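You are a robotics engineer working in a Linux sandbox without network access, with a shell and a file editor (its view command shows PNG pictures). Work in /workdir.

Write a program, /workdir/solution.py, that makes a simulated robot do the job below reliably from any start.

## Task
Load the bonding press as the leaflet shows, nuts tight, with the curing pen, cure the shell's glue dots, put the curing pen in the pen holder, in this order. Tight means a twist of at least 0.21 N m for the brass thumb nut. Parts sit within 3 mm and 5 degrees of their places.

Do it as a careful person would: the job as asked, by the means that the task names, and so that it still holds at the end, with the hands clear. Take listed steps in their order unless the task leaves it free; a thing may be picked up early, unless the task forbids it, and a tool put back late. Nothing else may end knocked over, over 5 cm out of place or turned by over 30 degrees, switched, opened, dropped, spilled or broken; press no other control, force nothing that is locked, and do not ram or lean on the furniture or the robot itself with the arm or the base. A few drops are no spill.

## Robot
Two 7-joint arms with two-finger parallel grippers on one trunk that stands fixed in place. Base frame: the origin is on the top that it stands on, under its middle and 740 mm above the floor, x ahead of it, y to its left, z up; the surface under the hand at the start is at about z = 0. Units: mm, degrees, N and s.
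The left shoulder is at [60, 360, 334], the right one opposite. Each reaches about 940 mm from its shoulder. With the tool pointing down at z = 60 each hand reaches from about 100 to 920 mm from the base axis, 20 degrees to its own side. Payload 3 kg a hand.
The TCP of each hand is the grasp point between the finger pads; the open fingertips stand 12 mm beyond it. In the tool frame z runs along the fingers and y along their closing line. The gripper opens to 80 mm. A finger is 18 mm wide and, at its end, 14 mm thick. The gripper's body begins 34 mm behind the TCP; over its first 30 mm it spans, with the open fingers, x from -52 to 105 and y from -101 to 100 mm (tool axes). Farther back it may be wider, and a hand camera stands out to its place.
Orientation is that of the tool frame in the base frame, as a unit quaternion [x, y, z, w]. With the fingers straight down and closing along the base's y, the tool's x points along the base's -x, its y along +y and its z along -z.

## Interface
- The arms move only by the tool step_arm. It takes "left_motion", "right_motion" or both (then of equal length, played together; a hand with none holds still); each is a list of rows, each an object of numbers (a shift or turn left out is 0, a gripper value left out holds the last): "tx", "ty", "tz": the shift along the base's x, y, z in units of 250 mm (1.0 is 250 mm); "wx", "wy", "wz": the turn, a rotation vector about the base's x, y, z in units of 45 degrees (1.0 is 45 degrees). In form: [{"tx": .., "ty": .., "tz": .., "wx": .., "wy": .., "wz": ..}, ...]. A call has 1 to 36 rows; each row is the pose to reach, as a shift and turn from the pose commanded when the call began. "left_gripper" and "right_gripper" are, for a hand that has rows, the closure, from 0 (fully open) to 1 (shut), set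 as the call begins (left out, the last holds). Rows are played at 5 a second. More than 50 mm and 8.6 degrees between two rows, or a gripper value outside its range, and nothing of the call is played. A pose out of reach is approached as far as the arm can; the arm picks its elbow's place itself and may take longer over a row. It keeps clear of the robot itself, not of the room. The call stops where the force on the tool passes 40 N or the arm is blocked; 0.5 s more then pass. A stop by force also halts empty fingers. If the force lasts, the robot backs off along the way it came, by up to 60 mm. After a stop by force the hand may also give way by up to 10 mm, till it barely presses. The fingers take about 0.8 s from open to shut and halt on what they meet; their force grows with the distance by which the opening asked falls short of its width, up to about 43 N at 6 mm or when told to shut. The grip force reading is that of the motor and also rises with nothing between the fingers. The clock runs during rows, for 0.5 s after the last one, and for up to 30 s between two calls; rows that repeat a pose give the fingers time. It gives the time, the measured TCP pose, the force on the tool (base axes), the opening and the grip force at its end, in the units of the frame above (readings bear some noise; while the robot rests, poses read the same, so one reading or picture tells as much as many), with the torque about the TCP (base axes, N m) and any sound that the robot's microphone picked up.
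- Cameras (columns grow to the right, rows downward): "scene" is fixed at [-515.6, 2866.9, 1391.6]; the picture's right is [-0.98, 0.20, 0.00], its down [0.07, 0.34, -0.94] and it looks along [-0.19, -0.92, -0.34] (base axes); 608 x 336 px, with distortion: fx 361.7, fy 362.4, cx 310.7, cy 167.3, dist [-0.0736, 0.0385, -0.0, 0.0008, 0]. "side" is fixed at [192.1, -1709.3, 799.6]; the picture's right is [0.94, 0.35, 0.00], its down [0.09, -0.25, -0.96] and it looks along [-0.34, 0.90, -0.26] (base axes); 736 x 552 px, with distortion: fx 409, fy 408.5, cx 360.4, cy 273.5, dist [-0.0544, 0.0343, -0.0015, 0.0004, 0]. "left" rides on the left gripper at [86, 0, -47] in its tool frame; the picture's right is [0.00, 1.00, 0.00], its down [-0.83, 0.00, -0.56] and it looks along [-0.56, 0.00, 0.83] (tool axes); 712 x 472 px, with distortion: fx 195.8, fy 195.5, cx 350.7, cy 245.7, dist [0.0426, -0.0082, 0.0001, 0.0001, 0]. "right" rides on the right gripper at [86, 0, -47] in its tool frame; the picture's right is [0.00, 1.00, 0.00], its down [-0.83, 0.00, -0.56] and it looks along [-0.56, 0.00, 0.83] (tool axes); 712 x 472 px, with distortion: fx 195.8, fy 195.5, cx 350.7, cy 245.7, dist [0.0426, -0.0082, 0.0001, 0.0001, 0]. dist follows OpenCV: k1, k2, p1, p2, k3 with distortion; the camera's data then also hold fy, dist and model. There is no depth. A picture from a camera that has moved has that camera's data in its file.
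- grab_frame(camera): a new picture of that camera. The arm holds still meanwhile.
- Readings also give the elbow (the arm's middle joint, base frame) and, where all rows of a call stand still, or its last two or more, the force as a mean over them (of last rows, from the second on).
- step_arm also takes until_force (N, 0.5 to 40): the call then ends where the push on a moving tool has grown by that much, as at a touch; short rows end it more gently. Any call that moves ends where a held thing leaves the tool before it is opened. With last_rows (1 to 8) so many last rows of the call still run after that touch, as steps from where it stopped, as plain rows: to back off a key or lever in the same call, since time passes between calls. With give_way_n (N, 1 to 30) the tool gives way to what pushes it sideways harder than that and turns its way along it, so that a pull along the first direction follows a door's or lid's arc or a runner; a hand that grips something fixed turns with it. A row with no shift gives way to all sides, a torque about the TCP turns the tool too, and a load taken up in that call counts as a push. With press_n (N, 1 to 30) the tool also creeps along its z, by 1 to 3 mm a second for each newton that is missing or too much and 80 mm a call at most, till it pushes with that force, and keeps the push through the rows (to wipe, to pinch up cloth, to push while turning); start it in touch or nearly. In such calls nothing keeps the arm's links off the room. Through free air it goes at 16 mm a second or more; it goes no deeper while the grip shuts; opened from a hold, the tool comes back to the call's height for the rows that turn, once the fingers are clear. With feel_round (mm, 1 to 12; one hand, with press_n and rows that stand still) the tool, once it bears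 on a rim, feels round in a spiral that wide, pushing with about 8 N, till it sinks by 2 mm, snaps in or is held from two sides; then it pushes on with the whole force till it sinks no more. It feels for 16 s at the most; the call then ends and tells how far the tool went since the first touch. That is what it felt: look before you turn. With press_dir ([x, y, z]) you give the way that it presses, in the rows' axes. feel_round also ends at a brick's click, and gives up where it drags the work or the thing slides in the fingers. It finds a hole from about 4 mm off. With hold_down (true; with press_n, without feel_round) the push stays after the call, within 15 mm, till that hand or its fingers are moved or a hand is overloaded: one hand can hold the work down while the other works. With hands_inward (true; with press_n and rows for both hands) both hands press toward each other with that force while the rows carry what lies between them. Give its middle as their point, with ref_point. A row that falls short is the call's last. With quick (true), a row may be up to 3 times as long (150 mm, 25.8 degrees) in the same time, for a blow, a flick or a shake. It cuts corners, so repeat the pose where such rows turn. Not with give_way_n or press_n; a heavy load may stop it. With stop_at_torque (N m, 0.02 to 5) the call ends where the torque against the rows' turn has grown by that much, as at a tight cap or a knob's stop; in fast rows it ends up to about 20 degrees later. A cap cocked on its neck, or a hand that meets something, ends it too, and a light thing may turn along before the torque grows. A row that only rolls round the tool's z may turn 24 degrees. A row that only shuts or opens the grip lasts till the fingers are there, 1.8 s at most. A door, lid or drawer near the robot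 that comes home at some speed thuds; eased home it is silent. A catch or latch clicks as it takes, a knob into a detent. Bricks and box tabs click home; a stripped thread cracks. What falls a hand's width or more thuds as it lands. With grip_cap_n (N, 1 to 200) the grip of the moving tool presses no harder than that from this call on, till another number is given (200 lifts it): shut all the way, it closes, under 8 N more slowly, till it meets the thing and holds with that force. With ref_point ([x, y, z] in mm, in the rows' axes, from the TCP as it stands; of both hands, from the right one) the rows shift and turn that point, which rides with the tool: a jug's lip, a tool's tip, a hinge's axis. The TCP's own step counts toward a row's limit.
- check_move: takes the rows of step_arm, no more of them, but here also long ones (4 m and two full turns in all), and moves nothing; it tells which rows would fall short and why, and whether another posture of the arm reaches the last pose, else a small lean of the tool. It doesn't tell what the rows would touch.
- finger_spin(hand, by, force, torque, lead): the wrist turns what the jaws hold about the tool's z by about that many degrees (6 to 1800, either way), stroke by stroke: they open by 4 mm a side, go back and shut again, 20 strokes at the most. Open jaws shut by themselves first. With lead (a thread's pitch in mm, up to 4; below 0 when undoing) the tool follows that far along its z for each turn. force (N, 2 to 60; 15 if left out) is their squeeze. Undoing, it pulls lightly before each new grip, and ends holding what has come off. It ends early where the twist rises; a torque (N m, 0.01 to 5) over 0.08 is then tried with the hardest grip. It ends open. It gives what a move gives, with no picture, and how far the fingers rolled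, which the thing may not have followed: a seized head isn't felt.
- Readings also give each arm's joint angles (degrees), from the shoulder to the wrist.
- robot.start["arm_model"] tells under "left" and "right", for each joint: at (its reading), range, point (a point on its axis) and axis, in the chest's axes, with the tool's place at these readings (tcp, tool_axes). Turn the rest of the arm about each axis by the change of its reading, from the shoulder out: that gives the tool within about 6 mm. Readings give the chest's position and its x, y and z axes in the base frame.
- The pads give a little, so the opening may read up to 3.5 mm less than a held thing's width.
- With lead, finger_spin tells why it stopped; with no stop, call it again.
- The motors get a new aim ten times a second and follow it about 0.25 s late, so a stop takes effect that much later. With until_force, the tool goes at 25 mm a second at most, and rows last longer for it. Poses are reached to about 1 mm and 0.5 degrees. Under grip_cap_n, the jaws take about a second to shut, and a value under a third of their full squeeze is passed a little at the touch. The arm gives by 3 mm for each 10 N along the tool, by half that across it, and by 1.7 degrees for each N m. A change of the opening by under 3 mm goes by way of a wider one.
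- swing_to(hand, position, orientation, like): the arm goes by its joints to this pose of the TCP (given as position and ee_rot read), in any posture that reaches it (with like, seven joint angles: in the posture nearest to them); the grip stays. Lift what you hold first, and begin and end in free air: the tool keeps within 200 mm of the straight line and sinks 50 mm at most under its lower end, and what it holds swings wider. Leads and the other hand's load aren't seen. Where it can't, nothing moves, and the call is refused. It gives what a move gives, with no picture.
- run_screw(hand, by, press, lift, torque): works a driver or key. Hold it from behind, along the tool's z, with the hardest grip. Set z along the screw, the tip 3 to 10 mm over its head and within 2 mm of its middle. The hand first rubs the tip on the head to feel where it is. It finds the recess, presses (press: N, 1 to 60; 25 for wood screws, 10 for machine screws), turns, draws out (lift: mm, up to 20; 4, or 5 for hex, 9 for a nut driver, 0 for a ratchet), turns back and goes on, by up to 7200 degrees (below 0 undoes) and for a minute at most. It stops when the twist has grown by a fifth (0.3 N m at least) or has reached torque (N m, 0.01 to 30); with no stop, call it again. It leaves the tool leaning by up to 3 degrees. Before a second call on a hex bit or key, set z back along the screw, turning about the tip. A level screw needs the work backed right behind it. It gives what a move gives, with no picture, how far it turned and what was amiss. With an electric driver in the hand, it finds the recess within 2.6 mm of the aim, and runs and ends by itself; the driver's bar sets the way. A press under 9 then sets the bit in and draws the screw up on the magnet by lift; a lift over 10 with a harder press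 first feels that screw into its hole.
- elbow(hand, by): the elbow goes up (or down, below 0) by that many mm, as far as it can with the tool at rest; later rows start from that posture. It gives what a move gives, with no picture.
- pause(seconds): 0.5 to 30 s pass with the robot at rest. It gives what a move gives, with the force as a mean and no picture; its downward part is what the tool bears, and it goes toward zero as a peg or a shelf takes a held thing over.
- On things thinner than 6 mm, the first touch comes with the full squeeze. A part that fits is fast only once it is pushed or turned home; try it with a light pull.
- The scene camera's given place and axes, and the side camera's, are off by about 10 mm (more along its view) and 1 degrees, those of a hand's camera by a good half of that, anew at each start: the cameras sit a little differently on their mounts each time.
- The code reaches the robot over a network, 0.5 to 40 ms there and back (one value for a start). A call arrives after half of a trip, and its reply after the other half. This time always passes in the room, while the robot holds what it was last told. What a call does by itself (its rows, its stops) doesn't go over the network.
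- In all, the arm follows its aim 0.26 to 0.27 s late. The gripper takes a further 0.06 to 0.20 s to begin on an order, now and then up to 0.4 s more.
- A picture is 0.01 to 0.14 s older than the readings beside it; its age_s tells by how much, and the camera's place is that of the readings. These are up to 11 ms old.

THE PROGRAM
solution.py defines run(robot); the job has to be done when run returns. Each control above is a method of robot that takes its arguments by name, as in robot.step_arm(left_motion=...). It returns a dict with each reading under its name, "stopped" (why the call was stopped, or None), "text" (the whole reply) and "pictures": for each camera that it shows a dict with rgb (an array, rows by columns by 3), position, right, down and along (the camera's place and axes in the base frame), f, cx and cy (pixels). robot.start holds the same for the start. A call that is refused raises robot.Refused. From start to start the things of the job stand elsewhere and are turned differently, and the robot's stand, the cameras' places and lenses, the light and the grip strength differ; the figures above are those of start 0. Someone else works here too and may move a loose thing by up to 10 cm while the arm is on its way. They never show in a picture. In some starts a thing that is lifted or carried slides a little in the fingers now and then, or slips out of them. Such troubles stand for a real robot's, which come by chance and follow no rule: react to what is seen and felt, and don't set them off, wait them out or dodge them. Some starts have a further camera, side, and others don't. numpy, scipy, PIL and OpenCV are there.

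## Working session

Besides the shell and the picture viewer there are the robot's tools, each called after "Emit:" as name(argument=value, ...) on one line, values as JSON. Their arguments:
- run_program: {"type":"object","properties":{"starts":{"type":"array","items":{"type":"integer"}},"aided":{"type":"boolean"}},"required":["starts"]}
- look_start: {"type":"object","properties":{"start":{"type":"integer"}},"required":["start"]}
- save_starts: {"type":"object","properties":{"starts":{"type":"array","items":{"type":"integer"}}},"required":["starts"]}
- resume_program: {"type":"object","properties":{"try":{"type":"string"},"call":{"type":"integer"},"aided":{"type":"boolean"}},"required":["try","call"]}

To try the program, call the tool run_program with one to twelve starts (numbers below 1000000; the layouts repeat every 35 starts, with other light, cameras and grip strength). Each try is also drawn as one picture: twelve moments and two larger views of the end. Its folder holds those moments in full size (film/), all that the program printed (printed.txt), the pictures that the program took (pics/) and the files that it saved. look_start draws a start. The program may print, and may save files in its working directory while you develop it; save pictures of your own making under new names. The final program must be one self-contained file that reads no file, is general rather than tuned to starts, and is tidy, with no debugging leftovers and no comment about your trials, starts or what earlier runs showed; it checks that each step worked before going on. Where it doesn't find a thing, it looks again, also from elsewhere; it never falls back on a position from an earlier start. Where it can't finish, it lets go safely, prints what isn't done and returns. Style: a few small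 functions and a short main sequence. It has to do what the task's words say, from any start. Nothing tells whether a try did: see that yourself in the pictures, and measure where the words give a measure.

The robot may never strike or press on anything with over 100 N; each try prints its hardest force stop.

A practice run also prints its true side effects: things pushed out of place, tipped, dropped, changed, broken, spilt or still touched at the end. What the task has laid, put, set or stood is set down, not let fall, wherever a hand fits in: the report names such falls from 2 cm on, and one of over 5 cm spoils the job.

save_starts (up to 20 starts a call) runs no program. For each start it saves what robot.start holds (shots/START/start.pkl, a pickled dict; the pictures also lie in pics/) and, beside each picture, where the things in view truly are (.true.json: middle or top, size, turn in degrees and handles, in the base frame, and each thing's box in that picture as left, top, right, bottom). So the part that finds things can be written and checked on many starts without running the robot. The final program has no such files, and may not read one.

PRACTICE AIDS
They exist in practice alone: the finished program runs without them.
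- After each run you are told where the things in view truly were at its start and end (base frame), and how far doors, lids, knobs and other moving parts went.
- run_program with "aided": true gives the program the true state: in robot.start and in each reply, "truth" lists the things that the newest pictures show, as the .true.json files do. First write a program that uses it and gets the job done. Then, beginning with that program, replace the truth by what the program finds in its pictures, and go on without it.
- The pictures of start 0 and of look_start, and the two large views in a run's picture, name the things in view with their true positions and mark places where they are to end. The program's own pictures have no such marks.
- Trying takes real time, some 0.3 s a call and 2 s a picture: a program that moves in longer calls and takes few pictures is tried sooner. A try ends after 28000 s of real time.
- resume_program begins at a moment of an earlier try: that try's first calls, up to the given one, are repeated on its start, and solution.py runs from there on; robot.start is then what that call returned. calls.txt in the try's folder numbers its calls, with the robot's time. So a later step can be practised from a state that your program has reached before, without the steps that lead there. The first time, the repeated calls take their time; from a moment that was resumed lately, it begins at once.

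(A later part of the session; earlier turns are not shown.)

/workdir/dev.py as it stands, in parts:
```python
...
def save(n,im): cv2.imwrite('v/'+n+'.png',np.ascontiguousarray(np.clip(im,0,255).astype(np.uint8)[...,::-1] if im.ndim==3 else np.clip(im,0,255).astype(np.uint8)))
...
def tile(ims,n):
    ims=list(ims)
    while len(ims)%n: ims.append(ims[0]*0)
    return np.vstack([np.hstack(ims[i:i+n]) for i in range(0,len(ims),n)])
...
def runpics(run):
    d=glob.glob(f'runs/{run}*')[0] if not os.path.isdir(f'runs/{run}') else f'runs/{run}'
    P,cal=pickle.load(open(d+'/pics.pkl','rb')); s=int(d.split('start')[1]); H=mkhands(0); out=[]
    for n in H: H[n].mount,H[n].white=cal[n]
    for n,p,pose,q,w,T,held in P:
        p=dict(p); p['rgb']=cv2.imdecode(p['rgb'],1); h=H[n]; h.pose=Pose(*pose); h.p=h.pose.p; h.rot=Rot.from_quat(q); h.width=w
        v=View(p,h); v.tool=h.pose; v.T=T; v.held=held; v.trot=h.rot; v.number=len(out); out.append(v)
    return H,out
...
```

Emit:
run_program(starts=[35,36,37,38,39,40,41,42,56,44], aided=true)

```text
start 35: the program ran to its end; ended at 1454 s after 670 calls; force stops 2, the hardest at 40 N; side effects: none; picture: runs/038_start35/film.png
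truly, at the start (base frame, mm): locating pin middle [364.0, 172.0, 16.0], turned -74.0 degrees; locating pin middle [388.0, 208.0, 16.0], turned 126.0 degrees; locating pin middle [316.0, 431.0, 16.0], turned 7.0 degrees; grey cover shell middle [578.0, 338.0, 7.0], turned 129.0 degrees; green display middle [414.0, 86.0, 5.0], turned 92.0 degrees; cover glass middle [496.0, 326.0, 16.0], turned -93.0 degrees; black pressure plate middle [358.0, -160.0, 23.0], turned -83.0 degrees; brass thumb nut middle [442.0, -109.0, 7.0], turned 150.0 degrees; brass thumb nut middle [385.0, 15.0, 7.0], turned -2.0 degrees; curing pen middle [390.0, -320.0, 67.0], turned -90.0 degrees; pen holder top [390.0, -320.0, 6.0], turned -90.0 degrees; leaflet middle [637.0, 29.0, 133.0], turned -96.0 degrees
truly, at the end (base frame, mm): locating pin middle [238.0, 14.0, 70.0], turned -45.0 degrees; locating pin middle [312.0, 14.0, 70.0], turned 73.0 degrees; locating pin middle [238.0, 86.0, 70.0], turned 45.0 degrees; locating pin middle [312.0, 86.0, 70.0], turned -48.0 degrees; grey cover shell middle [274.0, 50.0, 70.0], turned 90.0 degrees; green display middle [275.0, 50.0, 72.0], turned -91.0 degrees; cover glass middle [274.0, 50.0, 79.0], turned -90.0 degrees; black pressure plate middle [274.0, 50.0, 104.0], turned -90.0 degrees; brass thumb nut middle [275.0, 128.0, 107.0], turned 178.0 degrees; brass thumb nut middle [275.0, -28.0, 105.0], turned -106.0 degrees; curing pen middle [390.0, -320.0, 67.0], turned -90.0 degrees; pen holder top [390.0, -320.0, 6.0], turned -90.0 degrees; leaflet middle [637.0, 29.0, 133.0], turned -96.0 degrees
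Trying again: the glass is not where it was
Trying again: the thumb nut is not where it was
tion.py", line 1526, in retry
    return step(worker, *arguments)
  File "solution.py", line 1571, in g
    try: r = f(*a, **k)
             ~^^^^^^^^^
  File "solution.py", line 1503, in cure
    if is_pale(worker, dot):
       ~~~~~~~^^^^^^^^^^^^^
  File "solution.py", line 1574, in g
    note = after(r, *a) if after else ''
           ~~~~~^^^^^^^
  File "solution.py", line 1605, in <lambda>
    traced(None, 'is_pale', lambda r, *a: f'{is_pale.info[0]:.3f} {is_pale.info[1]}')
                                             ^^^^^^^^^^^^
AttributeError: 'function' object has no attribute 'info'

start 36: the program ran to its end; ended at 1103 s after 499 calls; force stops 0; side effects: none; picture: runs/038_start36/film.png
truly, at the start (base frame, mm): locating pin middle [322.0, 180.0, 16.0], turned -106.0 degrees; locating pin middle [354.0, 215.0, 16.0], turned -32.0 degrees; locating pin middle [407.0, 36.0, 16.0], turned -37.0 degrees; locating pin middle [335.0, -148.0, 16.0], turned 178.0 degrees; grey cover shell middle [254.0, 514.0, 7.0], turned 31.0 degrees; green display middle [419.0, 154.0, 5.0], turned 2.0 degrees; cover glass middle [440.0, 351.0, 16.0], turned -81.0 degrees; black pressure plate middle [137.0, -143.0, 23.0], turned -69.0 degrees; brass thumb nut middle [471.0, -1.0, 7.0], turned -20.0 degrees; brass thumb nut middle [408.0, -184.0, 7.0], turned -163.0 degrees; curing pen middle [390.0, -320.0, 67.0], turned -90.0 degrees; pen holder top [390.0, -320.0, 6.0], turned -90.0 degrees; leaflet middle [642.0, 55.0, 133.0], turned -83.0 degrees
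truly, at the end (base frame, mm): locating pin middle [169.0, 5.0, 16.0], turned 151.0 degrees; locating pin middle [312.0, 14.0, 70.0], turned -45.0 degrees; locating pin middle [238.0, 86.0, 70.0], turned 3.0 degrees; locating pin middle [312.0, 86.0, 70.0], turned 104.0 degrees; grey cover shell middle [274.0, 50.0, 70.0], turned -90.0 degrees; green display middle [275.0, 50.0, 72.0], turned 90.0 degrees; cover glass middle [275.0, 50.0, 79.0], turned -90.0 degrees; black pressure plate middle [275.0, 50.0, 104.0], turned -90.0 degrees; brass thumb nut middle [275.0, -28.0, 106.0], turned 141.0 degrees; brass thumb nut middle [275.0, 128.0, 106.0], turned 45.0 degrees; curing pen middle [390.0, -320.0, 67.0], turned -90.0 degrees; pen holder top [390.0, -320.0, 6.0], turned -90.0 degrees; leaflet middle [642.0, 55.0, 133.0], turned -83.0 degrees
tion.py", line 1526, in retry
    return step(worker, *arguments)
  File "solution.py", line 1571, in g
    try: r = f(*a, **k)
             ~^^^^^^^^^
  File "solution.py", line 1503, in cure
    if is_pale(worker, dot):
       ~~~~~~~^^^^^^^^^^^^^
  File "solution.py", line 1574, in g
    note = after(r, *a) if after else ''
           ~~~~~^^^^^^^
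  File "solution.py", line 1605, in <lambda>
    traced(None, 'is_pale', lambda r, *a: f'{is_pale.info[0]:.3f} {is_pale.info[1]}')
                                             ^^^^^^^^^^^^
AttributeError: 'function' object has no attribute 'info'

start 37: the program ran to its end; ended at 1123 s after 572 calls; force stops 1, the hardest at 40 N; side effects: none; picture: runs/038_start37/film.png
truly, at the start (base frame, mm): locating pin middle [347.0, 423.0, 16.0], turned -41.0 degrees; locating pin middle [457.0, -28.0, 16.0], turned -25.0 degrees; locating pin middle [448.0, -94.0, 16.0], turned 165.0 degrees; grey cover shell middle [419.0, 109.0, 7.0], turned -164.0 degrees; green display middle [372.0, 306.0, 5.0], turned 90.0 degrees; cover glass middle [443.0, 226.0, 16.0], turned -94.0 degrees; black pressure plate middle [458.0, -380.0, 23.0], turned -86.0 degrees; brass thumb nut middle [475.0, -183.0, 7.0], turned -135.0 degrees; brass thumb nut middle [333.0, -330.0, 7.0], turned -105.0 degrees; curing pen middle [390.0, -420.0, 67.0], turned -90.0 degrees; pen holder top [390.0, -420.0, 6.0], turned -90.0 degrees; leaflet middle [619.0, -6.0, 133.0], turned -87.0 degrees
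truly, at the end (base frame, mm): locating pin middle [238.0, -86.0, 70.0], turned 159.0 degrees; locating pin middle [312.0, -86.0, 70.0], turned 15.0 degrees; locating pin middle [238.0, -14.0, 70.0], turned -44.0 degrees; locating pin middle [312.0, -14.0, 70.0], turned -25.0 degrees; grey cover shell middle [275.0, -50.0, 70.0], turned -90.0 degrees; cover glass middle [275.0, -50.0, 79.0], turned -90.0 degrees; black pressure plate middle [275.0, -49.0, 103.0], turned 90.0 degrees; brass thumb nut middle [275.0, 28.0, 106.0], turned -136.0 degrees; brass thumb nut middle [275.0, -128.0, 106.0], turned -46.0 degrees; curing pen middle [390.0, -420.0, 67.0], turned -90.0 degrees; pen holder top [390.0, -420.0, 6.0], turned -90.0 degrees; leaflet middle [619.0, -6.0, 133.0], turned -87.0 degrees
tion.py", line 1526, in retry
    return step(worker, *arguments)
  File "solution.py", line 1571, in g
    try: r = f(*a, **k)
             ~^^^^^^^^^
  File "solution.py", line 1503, in cure
    if is_pale(worker, dot):
       ~~~~~~~^^^^^^^^^^^^^
  File "solution.py", line 1574, in g
    note = after(r, *a) if after else ''
           ~~~~~^^^^^^^
  File "solution.py", line 1605, in <lambda>
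    traced(None, 'is_pale', lambda r, *a: f'{is_pale.info[0]:.3f} {is_pale.info[1]}')
                                             ^^^^^^^^^^^^
AttributeError: 'function' object has no attribute 'info'

start 38: the program ran to its end; ended at 1261 s after 588 calls; force stops 1, the hardest at 40 N; side effects: none; picture: runs/038_start38/film.png
truly, at the start (base frame, mm): locating pin middle [485.0, 72.0, 16.0], turned 15.0 degrees; locating pin middle [516.0, -96.0, 16.0], turned -147.0 degrees; grey cover shell middle [178.0, 271.0, 7.0], turned 68.0 degrees; green display middle [362.0, 342.0, 5.0], turned 123.0 degrees; cover glass middle [353.0, 138.0, 2.0], turned -105.0 degrees; black pressure plate middle [285.0, -285.0, 23.0], turned 137.0 degrees; brass thumb nut middle [493.0, -7.0, 7.0], turned -57.0 degrees; brass thumb nut middle [431.0, -501.0, 7.0], turned 55.0 degrees; curing pen middle [390.0, -420.0, 67.0], turned -90.0 degrees; pen holder top [390.0, -420.0, 6.0], turned -90.0 degrees; leaflet middle [648.0, -25.0, 133.0], turned -90.0 degrees
truly, at the end (base frame, mm): locating pin middle [312.0, -14.0, 70.0], turned 72.0 degrees; locating pin middle [238.0, -14.0, 70.0], turned -85.0 degrees; locating pin middle [238.0, -86.0, 70.0], turned 155.0 degrees; locating pin middle [312.0, -86.0, 70.0], turned 103.0 degrees; grey cover shell middle [274.0, -50.0, 70.0], turned -90.0 degrees; cover glass middle [276.0, -50.0, 79.0], turned -90.0 degrees; black pressure plate middle [276.0, -50.0, 104.0], turned 90.0 degrees; brass thumb nut middle [275.0, 28.0, 106.0], turned -136.0 degrees; brass thumb nut middle [275.0, -128.0, 107.0], turned -96.0 degrees; curing pen middle [390.0, -420.0, 67.0], turned -90.0 degrees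; pen holder top [390.0, -420.0, 6.0], turned -90.0 degrees
Trying again: the fingers did not get hold of the thumb nut
Stopped, since a thumb nut does not get tight. Not done: tightening the nuts, curing the glue dots and putting the pen back

start 39: the program ran to its end; ended at 318 s after 288 calls; force stops 1, the hardest at 40 N; side effects: none; picture: runs/038_start39/film.png
truly, at the start (base frame, mm): locating pin middle [314.0, 59.0, 16.0], turned 78.0 degrees; locating pin middle [354.0, 55.0, 16.0], turned -117.0 degrees; locating pin middle [349.0, 93.0, 16.0], turned 68.0 degrees; grey cover shell middle [294.0, 218.0, 7.0], turned -136.0 degrees; green display middle [8.0, 241.0, 5.0], turned -119.0 degrees; cover glass middle [360.0, 335.0, 16.0], turned -75.0 degrees; black pressure plate middle [189.0, -153.0, 23.0], turned -112.0 degrees; brass thumb nut middle [378.0, -218.0, 7.0], turned 66.0 degrees; brass thumb nut middle [313.0, -73.0, 7.0], turned 154.0 degrees; curing pen middle [290.0, -320.0, 67.0], turned -90.0 degrees; pen holder top [290.0, -320.0, 6.0], turned -90.0 degrees; leaflet middle [536.0, 36.0, 133.0], turned -96.0 degrees
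truly, at the end (base frame, mm): locating pin middle [212.0, 86.0, 70.0], turned 178.0 degrees; locating pin middle [138.0, 86.0, 70.0], turned -27.0 degrees; locating pin middle [212.0, 14.0, 70.0], turned 8.0 degrees; grey cover shell middle [175.0, 50.0, 71.0], turned 90.0 degrees; green display middle [8.0, 241.0, 5.0], turned -119.0 degrees; cover glass middle [360.0, 335.0, 16.0], turned -75.0 degrees; black pressure plate middle [189.0, -153.0, 23.0], turned -112.0 degrees; brass thumb nut middle [378.0, -218.0, 7.0], turned 66.0 degrees; brass thumb nut middle [313.0, -73.0, 7.0], turned 154.0 degrees; curing pen middle [290.0, -320.0, 67.0], turned -90.0 degrees; pen holder top [290.0, -320.0, 6.0], turned -90.0 degrees; green valve middle [285.0, -1020.0, 24.0], turned -90.0 degrees; blue valve middle [285.0, -1075.0, 24.0], turned -90.0 degrees; throttle plate middle [190.0, -1020.0, 6.0], turned -90.0 degrees
Stopped, since no hand can get at the display. Not done: loading the display, loading the glass, loading the pressure plate, tightening the nuts, curing the glue dots and putting the pen back

start 40: the program ran to its end; ended at 1015 s after 500 calls; force stops 0; side effects: none; picture: runs/038_start40/film.png
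truly, at the start (base frame, mm): locating pin middle [431.0, 36.0, 16.0], turned 81.0 degrees; locating pin middle [475.0, 55.0, 16.0], turned 115.0 degrees; grey cover shell middle [365.0, 337.0, 7.0], turned 68.0 degrees; green display middle [537.0, 350.0, 5.0], turned -67.0 degrees; cover glass middle [455.0, 330.0, 16.0], turned -90.0 degrees; black pressure plate middle [168.0, -138.0, 23.0], turned -11.0 degrees; brass thumb nut middle [492.0, -345.0, 7.0], turned -51.0 degrees; curing pen middle [390.0, -320.0, 67.0], turned -90.0 degrees; pen holder top [390.0, -320.0, 6.0], turned -90.0 degrees; leaflet middle [635.0, 72.0, 133.0], turned -98.0 degrees
truly, at the end (base frame, mm): locating pin middle [312.0, 14.0, 70.0], turned 61.0 degrees; locating pin middle [238.0, 86.0, 70.0], turned -149.0 degrees; locating pin middle [312.0, 86.0, 70.0], turned -135.0 degrees; grey cover shell middle [275.0, 50.0, 70.0], turned -90.0 degrees; green display middle [275.0, 50.0, 72.0], turned -89.0 degrees; cover glass middle [276.0, 50.0, 79.0], turned -90.0 degrees; black pressure plate middle [275.0, 50.0, 103.0], turned 90.0 degrees; brass thumb nut middle [275.0, -28.0, 106.0], turned -47.0 degrees; brass thumb nut middle [275.0, 128.0, 106.0], turned 20.0 degrees; curing pen middle [390.0, -320.0, 67.0], turned -90.0 degrees; pen holder top [390.0, -320.0, 6.0], turned -90.0 degrees; leaflet middle [635.0, 72.0, 133.0], turned -98.0 degrees
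tion.py", line 1526, in retry
    return step(worker, *arguments)
  File "solution.py", line 1571, in g
    try: r = f(*a, **k)
             ~^^^^^^^^^
  File "solution.py", line 1503, in cure
    if is_pale(worker, dot):
       ~~~~~~~^^^^^^^^^^^^^
  File "solution.py", line 1574, in g
    note = after(r, *a) if after else ''
           ~~~~~^^^^^^^
  File "solution.py", line 1605, in <lambda>
    traced(None, 'is_pale', lambda r, *a: f'{is_pale.info[0]:.3f} {is_pale.info[1]}')
                                             ^^^^^^^^^^^^
AttributeError: 'function' object has no attribute 'info'

start 41: the program ran to its end; ended at 1186 s after 637 calls; force stops 2, the hardest at 40 N; side effects: none; picture: runs/038_start41/film.png
truly, at the start (base frame, mm): locating pin middle [591.0, 305.0, 16.0], turned 145.0 degrees; locating pin middle [461.0, 93.0, 16.0], turned 30.0 degrees; locating pin middle [408.0, -49.0, 16.0], turned -126.0 degrees; locating pin middle [395.0, 245.0, 16.0], turned 110.0 degrees; grey cover shell middle [450.0, 463.0, 7.0], turned 108.0 degrees; green display middle [93.0, 134.0, 5.0], turned -1.0 degrees; cover glass middle [442.0, 353.0, 15.0], turned -87.0 degrees; black pressure plate middle [244.0, -239.0, 23.0], turned -95.0 degrees; brass thumb nut middle [431.0, -155.0, 7.0], turned 8.0 degrees; curing pen middle [390.0, -320.0, 67.0], turned -90.0 degrees; pen holder top [390.0, -320.0, 6.0], turned -90.0 degrees; leaflet middle [632.0, 48.0, 133.0], turned -99.0 degrees
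truly, at the end (base frame, mm): locating pin middle [312.0, 14.0, 70.0], turned 56.0 degrees; locating pin middle [312.0, 86.0, 70.0], turned 15.0 degrees; locating pin middle [239.0, 86.0, 70.0], turned -163.0 degrees; locating pin middle [238.0, 14.0, 70.0], turned -10.0 degrees; grey cover shell middle [275.0, 50.0, 70.0], turned 91.0 degrees; cover glass middle [276.0, 50.0, 79.0], turned -90.0 degrees; black pressure plate middle [276.0, 50.0, 103.0], turned -90.0 degrees; brass thumb nut middle [275.0, 128.0, 106.0], turned -140.0 degrees; curing pen middle [390.0, -320.0, 67.0], turned -90.0 degrees; pen holder top [390.0, -320.0, 6.0], turned -90.0 degrees; leaflet middle [632.0, 48.0, 133.0], turned -99.0 degrees
tion.py", line 1526, in retry
    return step(worker, *arguments)
  File "solution.py", line 1571, in g
    try: r = f(*a, **k)
             ~^^^^^^^^^
  File "solution.py", line 1503, in cure
    if is_pale(worker, dot):
       ~~~~~~~^^^^^^^^^^^^^
  File "solution.py", line 1574, in g
    note = after(r, *a) if after else ''
           ~~~~~^^^^^^^
  File "solution.py", line 1605, in <lambda>
    traced(None, 'is_pale', lambda r, *a: f'{is_pale.info[0]:.3f} {is_pale.info[1]}')
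                                             ^^^^^^^^^^^^
AttributeError: 'function' object has no attribute 'info'

start 42: the program ran to its end; ended at 997 s after 518 calls; force stops 2, the hardest at 40 N; side effects: none; picture: runs/038_start42/film.png
truly, at the start (base frame, mm): locating pin middle [365.0, 60.0, 16.0], turned -136.0 degrees; locating pin middle [341.0, -52.0, 16.0], turned -95.0 degrees; locating pin middle [342.0, 337.0, 16.0], turned 157.0 degrees; grey cover shell middle [344.0, 146.0, 7.0], turned 67.0 degrees; green display middle [584.0, 237.0, 5.0], turned 82.0 degrees; cover glass middle [443.0, 270.0, 16.0], turned -86.0 degrees; black pressure plate middle [264.0, -362.0, 23.0], turned -87.0 degrees; brass thumb nut middle [377.0, -259.0, 7.0], turned -136.0 degrees; brass thumb nut middle [407.0, -204.0, 7.0], turned 117.0 degrees; curing pen middle [390.0, -420.0, 67.0], turned -90.0 degrees; pen holder top [390.0, -420.0, 6.0], turned -90.0 degrees; leaflet middle [624.0, -31.0, 133.0], turned -93.0 degrees
truly, at the end (base frame, mm): locating pin middle [312.0, -14.0, 70.0], turned 165.0 degrees; locating pin middle [238.0, -14.0, 70.0], turned 135.0 degrees; locating pin middle [238.0, -86.0, 70.0], turned 118.0 degrees; locating pin middle [312.0, -86.0, 70.0], turned -112.0 degrees; grey cover shell middle [275.0, -50.0, 70.0], turned 90.0 degrees; green display middle [275.0, -50.0, 72.0], turned 90.0 degrees; cover glass middle [276.0, -51.0, 79.0], turned -90.0 degrees; black pressure plate middle [275.0, -50.0, 103.0], turned -90.0 degrees; brass thumb nut middle [275.0, -128.0, 106.0], turned -120.0 degrees; brass thumb nut middle [275.0, 28.0, 106.0], turned 48.0 degrees; curing pen middle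 [390.0, -420.0, 67.0], turned -90.0 degrees; pen holder top [390.0, -420.0, 6.0], turned -90.0 degrees; leaflet middle [624.0, -31.0, 133.0], turned -93.0 degrees
tion.py", line 1526, in retry
    return step(worker, *arguments)
  File "solution.py", line 1571, in g
    try: r = f(*a, **k)
             ~^^^^^^^^^
  File "solution.py", line 1503, in cure
    if is_pale(worker, dot):
       ~~~~~~~^^^^^^^^^^^^^
  File "solution.py", line 1574, in g
    note = after(r, *a) if after else ''
           ~~~~~^^^^^^^
  File "solution.py", line 1605, in <lambda>
    traced(None, 'is_pale', lambda r, *a: f'{is_pale.info[0]:.3f} {is_pale.info[1]}')
                                             ^^^^^^^^^^^^
AttributeError: 'function' object has no attribute 'info'

start 56: the program ran to its end; ended at 626 s after 445 calls; force stops 6, the hardest at 46 N; side effects: none; picture: runs/038_start56/film.png
truly, at the start (base frame, mm): locating pin middle [397.0, 101.0, 16.0], turned -2.0 degrees; locating pin middle [513.0, 445.0, 16.0], turned -56.0 degrees; locating pin middle [383.0, 148.0, 16.0], turned -5.0 degrees; grey cover shell middle [328.0, 18.0, 7.0], turned 98.0 degrees; green display middle [169.0, 241.0, 5.0], turned -23.0 degrees; cover glass middle [325.0, 421.0, 2.0], turned -100.0 degrees; black pressure plate middle [414.0, -39.0, 23.0], turned 92.0 degrees; brass thumb nut middle [233.0, -252.0, 7.0], turned 76.0 degrees; brass thumb nut middle [84.0, -168.0, 7.0], turned -86.0 degrees; curing pen middle [340.0, -270.0, 67.0], turned -90.0 degrees; pen holder top [340.0, -270.0, 6.0], turned -90.0 degrees; leaflet middle [564.0, 120.0, 133.0], turned -90.0 degrees
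truly, at the end (base frame, mm): locating pin middle [188.0, 64.0, 70.0], turned 97.0 degrees; locating pin middle [262.0, 136.0, 70.0], turned -70.0 degrees; locating pin middle [262.0, 64.0, 70.0], turned -6.0 degrees; locating pin middle [188.0, 136.0, 70.0], turned 35.0 degrees; grey cover shell middle [358.0, -54.0, 7.0], turned 98.0 degrees; green display middle [169.0, 241.0, 5.0], turned -23.0 degrees; cover glass middle [325.0, 421.0, 2.0], turned -100.0 degrees; black pressure plate middle [420.0, -38.0, 23.0], turned 96.0 degrees; brass thumb nut middle [233.0, -252.0, 7.0], turned 76.0 degrees; brass thumb nut middle [84.0, -168.0, 7.0], turned -86.0 degrees; curing pen middle [340.0, -270.0, 67.0], turned -90.0 degrees; pen holder top [340.0, -270.0, 6.0], turned -90.0 degrees; green valve middle [335.0, -970.0, 24.0], turned -90.0 degrees; throttle plate middle [240.0, -970.0, 6.0], turned -90.0 degrees; blue valve middle [335.0, -1025.0, 24.0], turned -90.0 degrees; throttle plate middle [240.0, -1025.0, 6.0], turned -90.0 degrees
Trying again: the fingers did not get hold of the shell
Trying again: the fingers did not get hold of the shell
Trying again: the fingers did not get hold of the shell
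Trying again: the fingers did not get hold of the shell
Trying again: the fingers did not get hold of the shell
Trying again: the fingers did not get hold of the shell
Trying again: the fingers did not get hold of the shell
Trying again: the fingers did not get hold of the shell
Trying again: the fingers did not get hold of the shell
Trying again: the fingers did not get hold of the shell
Stopped, since it kept going wrong. Not done: loading the shell, loading the display, loading the glass, loading the pressure plate, tightening the nuts, curing the glue dots and putting the pen back

start 44: the program ran to its end; ended at 1057 s after 508 calls; force stops 2, the hardest at 40 N; side effects: none; picture: runs/038_start44/film.png
truly, at the start (base frame, mm): locating pin middle [365.0, 133.0, 16.0], turned -65.0 degrees; locating pin middle [452.0, 219.0, 16.0], turned -155.0 degrees; locating pin middle [566.0, 393.0, 16.0], turned 125.0 degrees; grey cover shell middle [408.0, -127.0, 7.0], turned 4.0 degrees; green display middle [356.0, 309.0, 5.0], turned 80.0 degrees; cover glass middle [434.0, 307.0, 14.0], turned -92.0 degrees; black pressure plate middle [175.0, -180.0, 23.0], turned 74.0 degrees; brass thumb nut middle [395.0, -216.0, 7.0], turned -23.0 degrees; brass thumb nut middle [276.0, -106.0, 7.0], turned -135.0 degrees; curing pen middle [390.0, -320.0, 67.0], turned -90.0 degrees; pen holder top [390.0, -320.0, 6.0], turned -90.0 degrees; leaflet middle [628.0, 59.0, 133.0], turned -96.0 degrees
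truly, at the end (base frame, mm): locating pin middle [238.0, 14.0, 70.0], turned -66.0 degrees; locating pin middle [239.0, 86.0, 70.0], turned 136.0 degrees; locating pin middle [312.0, 86.0, 70.0], turned -157.0 degrees; locating pin middle [312.0, 14.0, 70.0], turned 166.0 degrees; grey cover shell middle [275.0, 50.0, 70.0], turned 90.0 degrees; green display middle [275.0, 50.0, 72.0], turned 90.0 degrees; cover glass middle [276.0, 50.0, 79.0], turned -90.0 degrees; black pressure plate middle [275.0, 50.0, 103.0], turned 90.0 degrees; brass thumb nut middle [275.0, -28.0, 106.0], turned 46.0 degrees; brass thumb nut middle [275.0, 128.0, 106.0], turned -174.0 degrees; curing pen middle [390.0, -320.0, 67.0], turned -90.0 degrees; pen holder top [390.0, -320.0, 6.0], turned -90.0 degrees; leaflet middle [628.0, 59.0, 133.0], turned -96.0 degrees
tion.py", line 1526, in retry
    return step(worker, *arguments)
  File "solution.py", line 1571, in g
    try: r = f(*a, **k)
             ~^^^^^^^^^
  File "solution.py", line 1503, in cure
    if is_pale(worker, dot):
       ~~~~~~~^^^^^^^^^^^^^
  File "solution.py", line 1574, in g
    note = after(r, *a) if after else ''
           ~~~~~^^^^^^^
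  File "solution.py", line 1605, in <lambda>
    traced(None, 'is_pale', lambda r, *a: f'{is_pale.info[0]:.3f} {is_pale.info[1]}')
                                             ^^^^^^^^^^^^
AttributeError: 'function' object has no attribute 'info'
```

```bash
cd /workdir; for s in 35 37 38 41 42 44 56; do echo == $s; grep -B2 -A1 "STOP" runs/038_start$s/log.txt | grep -v "F \[.*\] *$" | grep -A1 -B2 "40\|blocked" | grep "STOP" | grep -v "twist\|sank" | cut -c1-260 | head -12; done
```

```text
== 35
  375   STOP l (274.7,50.2,80.0 y-90 l9) F [0.0, 1.3, 0.3] 5 : the force on the tool passed its limit at 40 N (the readings are from after the stop) 
  409    STOP l (370.0,235.6,15.6 y0 l10) F [1.0, 0.6, 0.2] 6 :  
  546   STOP l (274.5,50.9,91.0 y-90 l0) F [-0.4, -0.6, 0.0] 5 :  
 1267  STOP r (275.1,-28.5,111.7 y93 l-0) F [-0.3, -0.3, 0.3] the force on the tool passed its limit at 40 N (the readings are from after the stop) 
 1271  STOP r (273.8,-29.2,141.5 y93 l-0) F [-0.8, 0.1, 0.4] 2 : the held thing left the tool 
== 37
  253   STOP r (311.2,-87.6,85.4 y60 l10) F [0.7, -0.1, -0.3] 7 :  
  258   STOP r (310.0,-87.0,77.5 y60 l9) F [-0.4, 0.8, -0.1] 5 : the force on the tool passed its limit at 40 N (the readings are from after the stop) 
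  469    STOP l (396.1,169.9,16.1 y-4 l0) F [0.2, 0.7, 2.2] 10 :  
  571   STOP r (276.6,-51.0,140.7 y170 l1) F [0.4, 0.2, -3.4] 7 :  
  740  STOP l (275.0,-128.2,123.0 y-120 l-0) F [-0.3, 0.0, 0.5] 5 :  
== 38
  309   STOP l (315.9,-15.6,87.6 y-58 l30) F [0.3, 0.6, 0.7] 6 :  
 1073  STOP l (274.1,27.5,112.5 y-136 l0) F [-1.1, 3.9, 1.2] the force on the tool passed its limit at 40 N (the readings are from after the stop) 
 1076  STOP l (275.9,27.6,124.9 y-136 l-0) F [-0.5, -0.8, 0.0] 1 : the held thing left the tool 
== 41
  147   STOP l (238.7,86.0,77.9 y-120 l10) F [0.2, 0.0, 1.1] 8 :  
  255   STOP l (316.6,14.6,79.1 y0 l40) F [0.3, -1.5, 0.7] 9 :  
  336    STOP r (440.0,116.0,16.0 y135 l10) F [0.2, -0.5, 0.7] 5 :  
  391    STOP l (427.3,345.3,33.5 y3 l15) F [0.8, -0.5, 0.2] 9 :  
  393    STOP l (417.9,339.5,26.9 y3 l15) F [0.8, -0.4, 2.6] 8 : the force on the tool passed its limit at 40 N (the readings are from after the stop) 
  424    STOP l (414.6,358.1,26.0 y9 l15) F [0.1, 0.1, 1.7] 10 :  
  427    STOP l (379.6,379.2,18.2 y9 l15) F [0.0, -0.5, 0.3] 15 : the force on the tool passed its limit at 40 N (the readings are from after the stop) 
  459    STOP l (397.0,381.8,16.7 y9 l-0) F [-0.9, -0.3, 0.8] 10 :  
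== 42
  140   STOP l (235.8,-19.5,79.1 y-120 l30) F [0.4, 0.0, 1.4] 8 :  
  324    STOP l (380.6,146.4,15.7 y-90 l-0) F [0.5, 0.3, 0.1] 5 :  
  479  STOP l (275.0,28.4,122.7 y-91 l-0) F [0.1, -0.3, -0.3] 5 :  
  831  STOP l (275.1,27.8,115.8 y-123 l-0) F [-1.0, 1.3, -0.6] the force on the tool passed its limit at 40 N (the readings are from after the stop) 
  855  STOP l (275.5,28.5,113.6 y-141 l-0) F [0.5, 1.9, 0.9] the force on the tool passed its limit at 40 N (the readings are from after the stop) 
== 44
  340  STOP r (273.5,50.0,89.5 y90 l-0) F [-0.4, -0.7, 1.8] 1 : the force on the tool passed its limit at 40 N (the readings are from after the stop) 
  364    STOP r (424.2,307.4,29.0 y178 l-0) F [-0.9, -0.6, 1.5] 9 :  
  367    STOP r (398.7,305.5,16.9 y178 l0) F [0.2, 0.5, -0.5] 12 : the force on the tool passed its limit at 40 N (the readings are from after the stop) 
  412    STOP l (403.3,292.7,16.3 y-2 l0) F [-0.5, 0.2, 1.0] 10 :  
== 56
  245   STOP r (188.5,63.8,77.8 y120 l10) F [0.5, -0.3, 0.0] 9 :  
  397    STOP l (332.6,-28.6,25.2 y-82 l0) F [-0.5, 0.3, 0.5] 9 :  
  458    STOP l (351.2,-36.2,55.8 y-82 l-20) F [-3.0, 2.7, 3.4] 4 : the force on the tool passed its limit at 40 N (the readings are from after the stop) 
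  459    STOP l (352.4,-38.5,54.4 y-81 l-20) F [0.8, -0.8, 4.6] 3 : the force on the tool passed its limit at 44 N (the readings are from after the stop) 
  506    STOP l (343.9,8.6,32.9 y-82 l40) F [-0.5, 0.1, 0.2] 3 :  
  579   STOP l (358.0,-56.6,57.7 y-82 l10) F [-1.0, 1.4, 2.8] 4 : the force on the tool passed its limit at 40 N (the readings are from after the stop) 
  580   STOP l (359.7,-56.9,56.1 y-81 l10) F [-0.3, 1.7, 3.9] 3 : the force on the tool passed its limit at 46 N (the readings are from after the stop) 
  598   STOP l (356.5,-57.2,57.1 y-82 l10) F [-0.4, 0.1, 2.3] 4 : the force on the tool passed its limit at 40 N (the readings are from after the stop) 
  599   STOP l (357.9,-57.8,56.0 y-81 l10) F [0.4, -0.2, 1.6] 3 : the force on the tool passed its limit at 43 N (the readings are from after the stop) 
```

```bash
cd /workdir; ./lg 038_start36 . 200 | head -90
```

```text
    0 get_bearings
    2  survey [[45 330 20] [18 480 15] [0 330 20] [-14 480 15] [-45 520 15] [-40 330 20]]
   52   -> [#0 #1 #2 #3 #4 #5] 
   94   -> [<leaflet [548.7  43.8   0. ] y-83.4 s0.59 m0.40>] 
   94   -> [<card [ 535.1 -284.7    0. ] y-90.0 s0.73 m0.94>] 
   94   -> [<pen [ 389.9 -319.6    0. ] s0.67 m0.62>] 
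   94   -> [<plate [ 136.8 -142.4    0. ] y110.6 s0.37 m0.54>] 
   94   -> [<shell [253.9 514.    0. ] y30.5 s0.76 m0.84>] 
   94   -> [<display [419.1 154.4   0. ] y2.6 s0.52 m0.71>] 
   94   -> [<nut [ 407.4 -184.3    0. ] s0.80 m0.77> <nut [471.2  -0.5   0. ] s0.76 m0.62>] 
   94   -> [<glass [440.  350.7  14.6] y99.7 t0.9 s0.50 m0.56>] 
   94   -> [<pin [354.  214.7   0. ] s0.92 m0.89> <pin [322.2 179.9   0. ] s0.90 m0.89> <pin [407.6  36.    0. ] s0.89 m0.89> <pin [ 335.5 -146.7    0. ] s0.79 m0.89>] 
   94   -> [] 
   94  ->  <press [275.   50.3   0. ] y90.0>
<leaflet [548.7  43.8   0. ] y-83.4 s0.59 m0.40>
<card [ 535.1 -284.7    0. ] y-90.0 s0.73 m0.94>
<holder [ 389.9 -319.5    0. ] y0.0>
<pen [ 389.9 -319.5    6. ] s0.73 m0.00>
<plate [ 136.8 -142.4    0. ] y110.6 s0.37 m0.54>
<shell [253.9 514.    0. ] y30.5 s0.76 m0.84>
<display [419.1 154.4   0. ] y2.6 s0.52 m0.71>
<nut [ 407.4 -184.3    0. ] s0.80 m0.77>
<nut [471.2  -0.5   0. ] s0.76 m0.62>
<glass [440.  350.7  14.6] y99.7 t0.9 s0.50 m0.56>
<pin [354.  214.7   0. ] s0.92 m0.89>
<pin [322.2 179.9   0. ] s0.90 m0.89>
<pin [407.6  36.    0. ] s0.89 m0.89>
<pin [ 335.5 -146.7    0. ] s0.79 m0.89>[array([-0.9,  1. , -2.8, -0.1,  0.3, -0.5]), array([  4. ,   2. , -14. ,  -0.2,   0.6,  -0.2])](np.float64(0.07221181007071209), np.float64(0.0), 14, 14)
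   94 load pin
   94  choose <pin [407.6  36.    0. ] s0.89 m0.89> [<pin [238.5  86.3  54. ]>] [  ]
   94   -> [l w30 (407.6,36.0,24.0 y-160 l10)->(238.5,86.3,78.0 y-120 l10)] 
  126    ->  <pin [408.   36.2   0. ] s0.89 m0.89>TRUE[407.0, 36.0, 16.0] y-37.0 t0 z[0.0, 31.0]
  140   ->  width 13.4
  142    ->  #23 w13.4 held [-3.5  0.  24.3] centre [239.   86.5 109.7] TRUE[239.0, 86.0, 110.0] y3.0 t0 z[94.0, 125.0]
  149   STOP l (238.2,85.4,78.4 y-120 l9) F [-0.8, 0.3, 1.7] 8 :  
  149   -> True (238.2,85.4,78.4 y-120 l9) F[-0.8, 0.3, 1.7]
  152   -> <pin [238.8  85.8  54. ] s0.95 m0.00> off [ 0.2 -0.5  0. ] TRUE[238.0, 86.0, 70.0] y3.0 t0 z[54.0, 85.0]
  152  choose <pin [322.2 179.9   0. ] s0.90 m0.89> [<pin [311.5  86.3  54. ]>] [  ]
  164   -> [r w30 (322.2,179.9,24.0 y90 l10)->(238.5,14.3,78.0 y120 l10)] 
  175    ->  <pin [321.9 179.5   0. ] s0.90 m0.89>TRUE[322.0, 180.0, 16.0] y-106.0 t0 z[0.0, 31.0]
  188   ->  width 13.2
  191    ->  #26 w13.2 held [-4.3  0.  23.4] centre [238.6  12.8 108.6] TRUE[238.0, 13.0, 109.0] y-75.0 t0 z[93.0, 124.0]
  198   STOP r (239.0,14.1,77.7 y121 l10) F [-1.0, -0.5, 1.3] 8 :  
  198   -> True (239.0,14.1,77.7 y121 l10) F[-1.0, -0.5, 1.3]
  202   -> <pin [239.5  13.7  54. ] s0.97 m0.00> off [ 1.  -0.6  0. ] TRUE[239.0, 14.0, 70.0] y-75.0 t0 z[54.0, 85.0]
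  202  choose <pin [354.  214.7   0. ] s0.92 m0.89> [<pin [311.5  86.3  54. ]>] [  ]
  202   -> [r w30 (354.0,214.7,24.0 y110 l10)->(311.5,14.3,78.0 y60 l10)] 
  206    ->  <pin [353.9 214.4   0. ] s0.92 m0.89>TRUE[354.0, 215.0, 16.0] y-32.0 t0 z[0.0, 31.0]
  220   ->  width 13.2
  223    ->  #29 w13.2 held [-3.   0.  24.3] centre [312.1  14.  108.7] TRUE[312.0, 14.0, 109.0] y-83.0 t0 z[93.0, 124.0]
  230   STOP r (312.5,14.9,78.8 y60 l10) F [-0.1, 0.5, -0.6] 9 :  
  230   -> True (312.5,14.9,78.8 y60 l10) F[-0.1, 0.5, -0.6]
  233   -> <pin [311.7  14.5  54. ] s0.99 m0.00> off [0.2 0.2 0. ] TRUE[312.0, 14.0, 70.0] y-83.0 t0 z[54.0, 85.0]
  233  choose <pin [ 335.5 -146.7    0. ] s0.79 m0.89> [<pin [311.5  86.3  54. ]>] [  ]
  233   -> [r w30 (335.5,-146.7,24.0 y80 l10)->(311.5,86.3,78.0 y0 l10)] 
  237    ->  <pin [ 335.5 -147.5    0. ] s0.79 m0.89>TRUE[335.0, -148.0, 16.0] y178.0 t0 z[0.0, 31.0]
  251   ->  width 13.2
  254    ->  #32 w13.2 held [-4.5  0.  23.5] centre [312.1  86.1 109.7] TRUE[312.0, 86.0, 110.0] y99.0 t0 z[94.0, 125.0]
  261   STOP r (311.7,86.3,78.0 y-0 l10) F [-0.7, 0.0, 1.3] 8 :  
  261   -> True (311.7,86.3,78.0 y-0 l10) F[-0.7, 0.0, 1.3]
  265   -> <pin [312.3  86.3  54. ] s1.00 m0.00> off [0.8 0.  0. ] TRUE[312.0, 86.0, 70.0] y99.0 t0 z[54.0, 85.0]
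  265 load shell
  265  choose <shell [253.9 514.    0. ] y30.5 s0.76 m0.84> [<shell [275.   50.3  64. ] y90.0>] [ ]
  275   -> [l w76 (253.9,514.0,16.0 y31 l20)->(275.0,50.3,80.0 y-90 l20)] 
  279    ->  <shell [254.1 514.4   0. ] y30.5 s0.76 m0.84>TRUE[254.0, 514.0, 7.0] y31.0 t0 z[0.0, 13.0]
  293   ->  width 57.3
  298    ->  #35 w57.4 held [-5.2  0.  15.1] centre [274.9  50.1 115.9] TRUE[275.0, 50.0, 116.0] y-90.0 t0 z[109.0, 123.0]
  306   STOP l (275.3,50.1,80.3 y-90 l20) F [-0.8, -0.9, 0.3] 12 :  
  306   -> True (275.3,50.1,80.3 y-90 l20) F[-0.8, -0.9, 0.3]
  307  SOUND heard: thud
  309   -> <shell [274.5  50.2  64. ] y90.1 s0.79 m0.00> off [-0.5 -0.1  0. ] TRUE[274.0, 50.0, 71.0] y-90.0 t0 z[64.0, 77.0]
  309 load display
  309  choose <display [419.1 154.4   0. ] y2.6 s0.52 m0.71> [<display [275.   50.3  67. ] y90.0>] [ ]
  309   -> [l w44 (419.1,154.4,16.0 y-177 l0)->(275.0,50.3,83.0 y-90 l-0)] 
  313    ->  <display [419.5 154.4   0. ] y2.3 s0.52 m0.71>TRUE[419.0, 154.0, 5.0] y2.0 t0 z[0.0, 9.0]
  324   ->  width 25.2
  328    ->  #38 w25.2 held [-0.5  0.  16.2] centre [275.2  51.2 106.5] TRUE[275.0, 51.0, 106.0] y90.0 t0 z[102.0, 111.0]
  334   -> True (274.5,50.8,89.5 y-90 l1) F[0.1, -0.5, 0.7]
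  337   -> <display [274.7  48.5  65. ] y90.2 t1.7 s0.60 m0.00> off [-0.2 -1.8 -2. ] TRUE[274.0, 50.0, 72.0] y90.0 t0 z[67.0, 76.0]
  347   -> <display [274.4  50.3  66.8] y90.0 t1.0 s0.60 m0.00> off [-0.6  0.  -0.2] TRUE[274.0, 50.0, 72.0] y90.0 t0 z[67.0, 76.0]
  347 load glass
  347  choose <glass [440.  350.7  14.6] y99.7 t0.9 s0.50 m0.56> [<glass [275.   50.3  77. ] y90.0>] [ ]
  347   -> [l w76 (439.8,350.6,27.4 y-80 l0)->(274.8,50.3,89.8 y-90 l-0)] 
  353    ->  <glass [440.1 351.3  14.6] y99.4 t0.9 s0.50 m0.56>TRUE[440.0, 351.0, 16.0] y-81.0 t0 z[14.0, 18.0]
  367   ->  width 57.4
  370    ->  #44 w57.4 held [-0.   0.  12.4] centre [275.2  51.4 114.4] TRUE[275.0, 51.0, 114.0] y-90.0 t0 z[112.0, 116.0]
  377   STOP l (274.9,50.0,89.7 y-90 l0) F [-0.5, 0.7, 1.5] 6 :  
  377   -> True (274.9,50.0,89.7 y-90 l0) F[-0.5, 0.7, 1.5]
  380   -> <glass [275.   49.8  77. ] y89.5 s0.41 m0.00> off [ 0.  -0.5  0. ] TRUE[275.0, 50.0, 79.0] y-91.0 t0 z[77.0, 81.0]
  380 load pressure plate
```

```bash
cd /workdir; python -u - <<'E'
from dev import *
H,V=runpics('038_start36')
for k in (33,35,36,37,38):
    v=V[k]; print(k,[(t['centre'],t['tilt']) for t in v.T if t['name']=='locating pin'])
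save('a',tile([V[k].rgb for k in (33,35,36,38)],2))
E
grep -n "" runs/038_start36/calls.txt | awk -F'[ :]+' '1' | sed -n '150,175p' | cut -c1-200
```

```text
33 [([239.0, 14.0, 70.0], 0), ([312.0, 14.0, 70.0], 0), ([238.0, 86.0, 70.0], 0), ([312.0, 86.0, 70.0], 0)]
35 [([239.0, 14.0, 70.0], 0), ([312.0, 14.0, 70.0], 0), ([238.0, 86.0, 70.0], 0), ([312.0, 86.0, 70.0], 0)]
36 [([169.0, 5.0, 16.0], 180), ([312.0, 14.0, 70.0], 0), ([238.0, 86.0, 70.0], 0), ([312.0, 86.0, 70.0], 0)]
37 [([169.0, 5.0, 16.0], 180), ([312.0, 14.0, 70.0], 0), ([238.0, 86.0, 70.0], 0), ([312.0, 86.0, 70.0], 0)]
38 [([169.0, 5.0, 16.0], 180), ([312.0, 14.0, 70.0], 0), ([238.0, 86.0, 70.0], 0), ([312.0, 86.0, 70.0], 0)]
150:150 232.3 s step_arm
151:151 233.2 s step_arm
152:152 233.2 s grab_frame
153:153 235.0 s check_move
154:154 235.1 s check_move
155:155 237.2 s step_arm
156:156 237.3 s grab_frame
157:157 238.6 s step_arm
158:158 239.6 s step_arm
159:159 240.5 s step_arm
160:160 241.4 s step_arm
161:161 242.4 s step_arm
162:162 243.9 s step_arm
163:163 244.9 s step_arm
164:164 245.8 s step_arm
165:165 246.7 s step_arm
166:166 247.7 s step_arm
167:167 249.0 s step_arm
168:168 250.7 s step_arm
169:169 254.3 s step_arm
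170:170 254.3 s grab_frame
171:171 255.5 s step_arm
172:172 256.5 s step_arm
173:173 257.4 s step_arm
174:174 258.3 s step_arm
175:175 259.3 s step_arm
```

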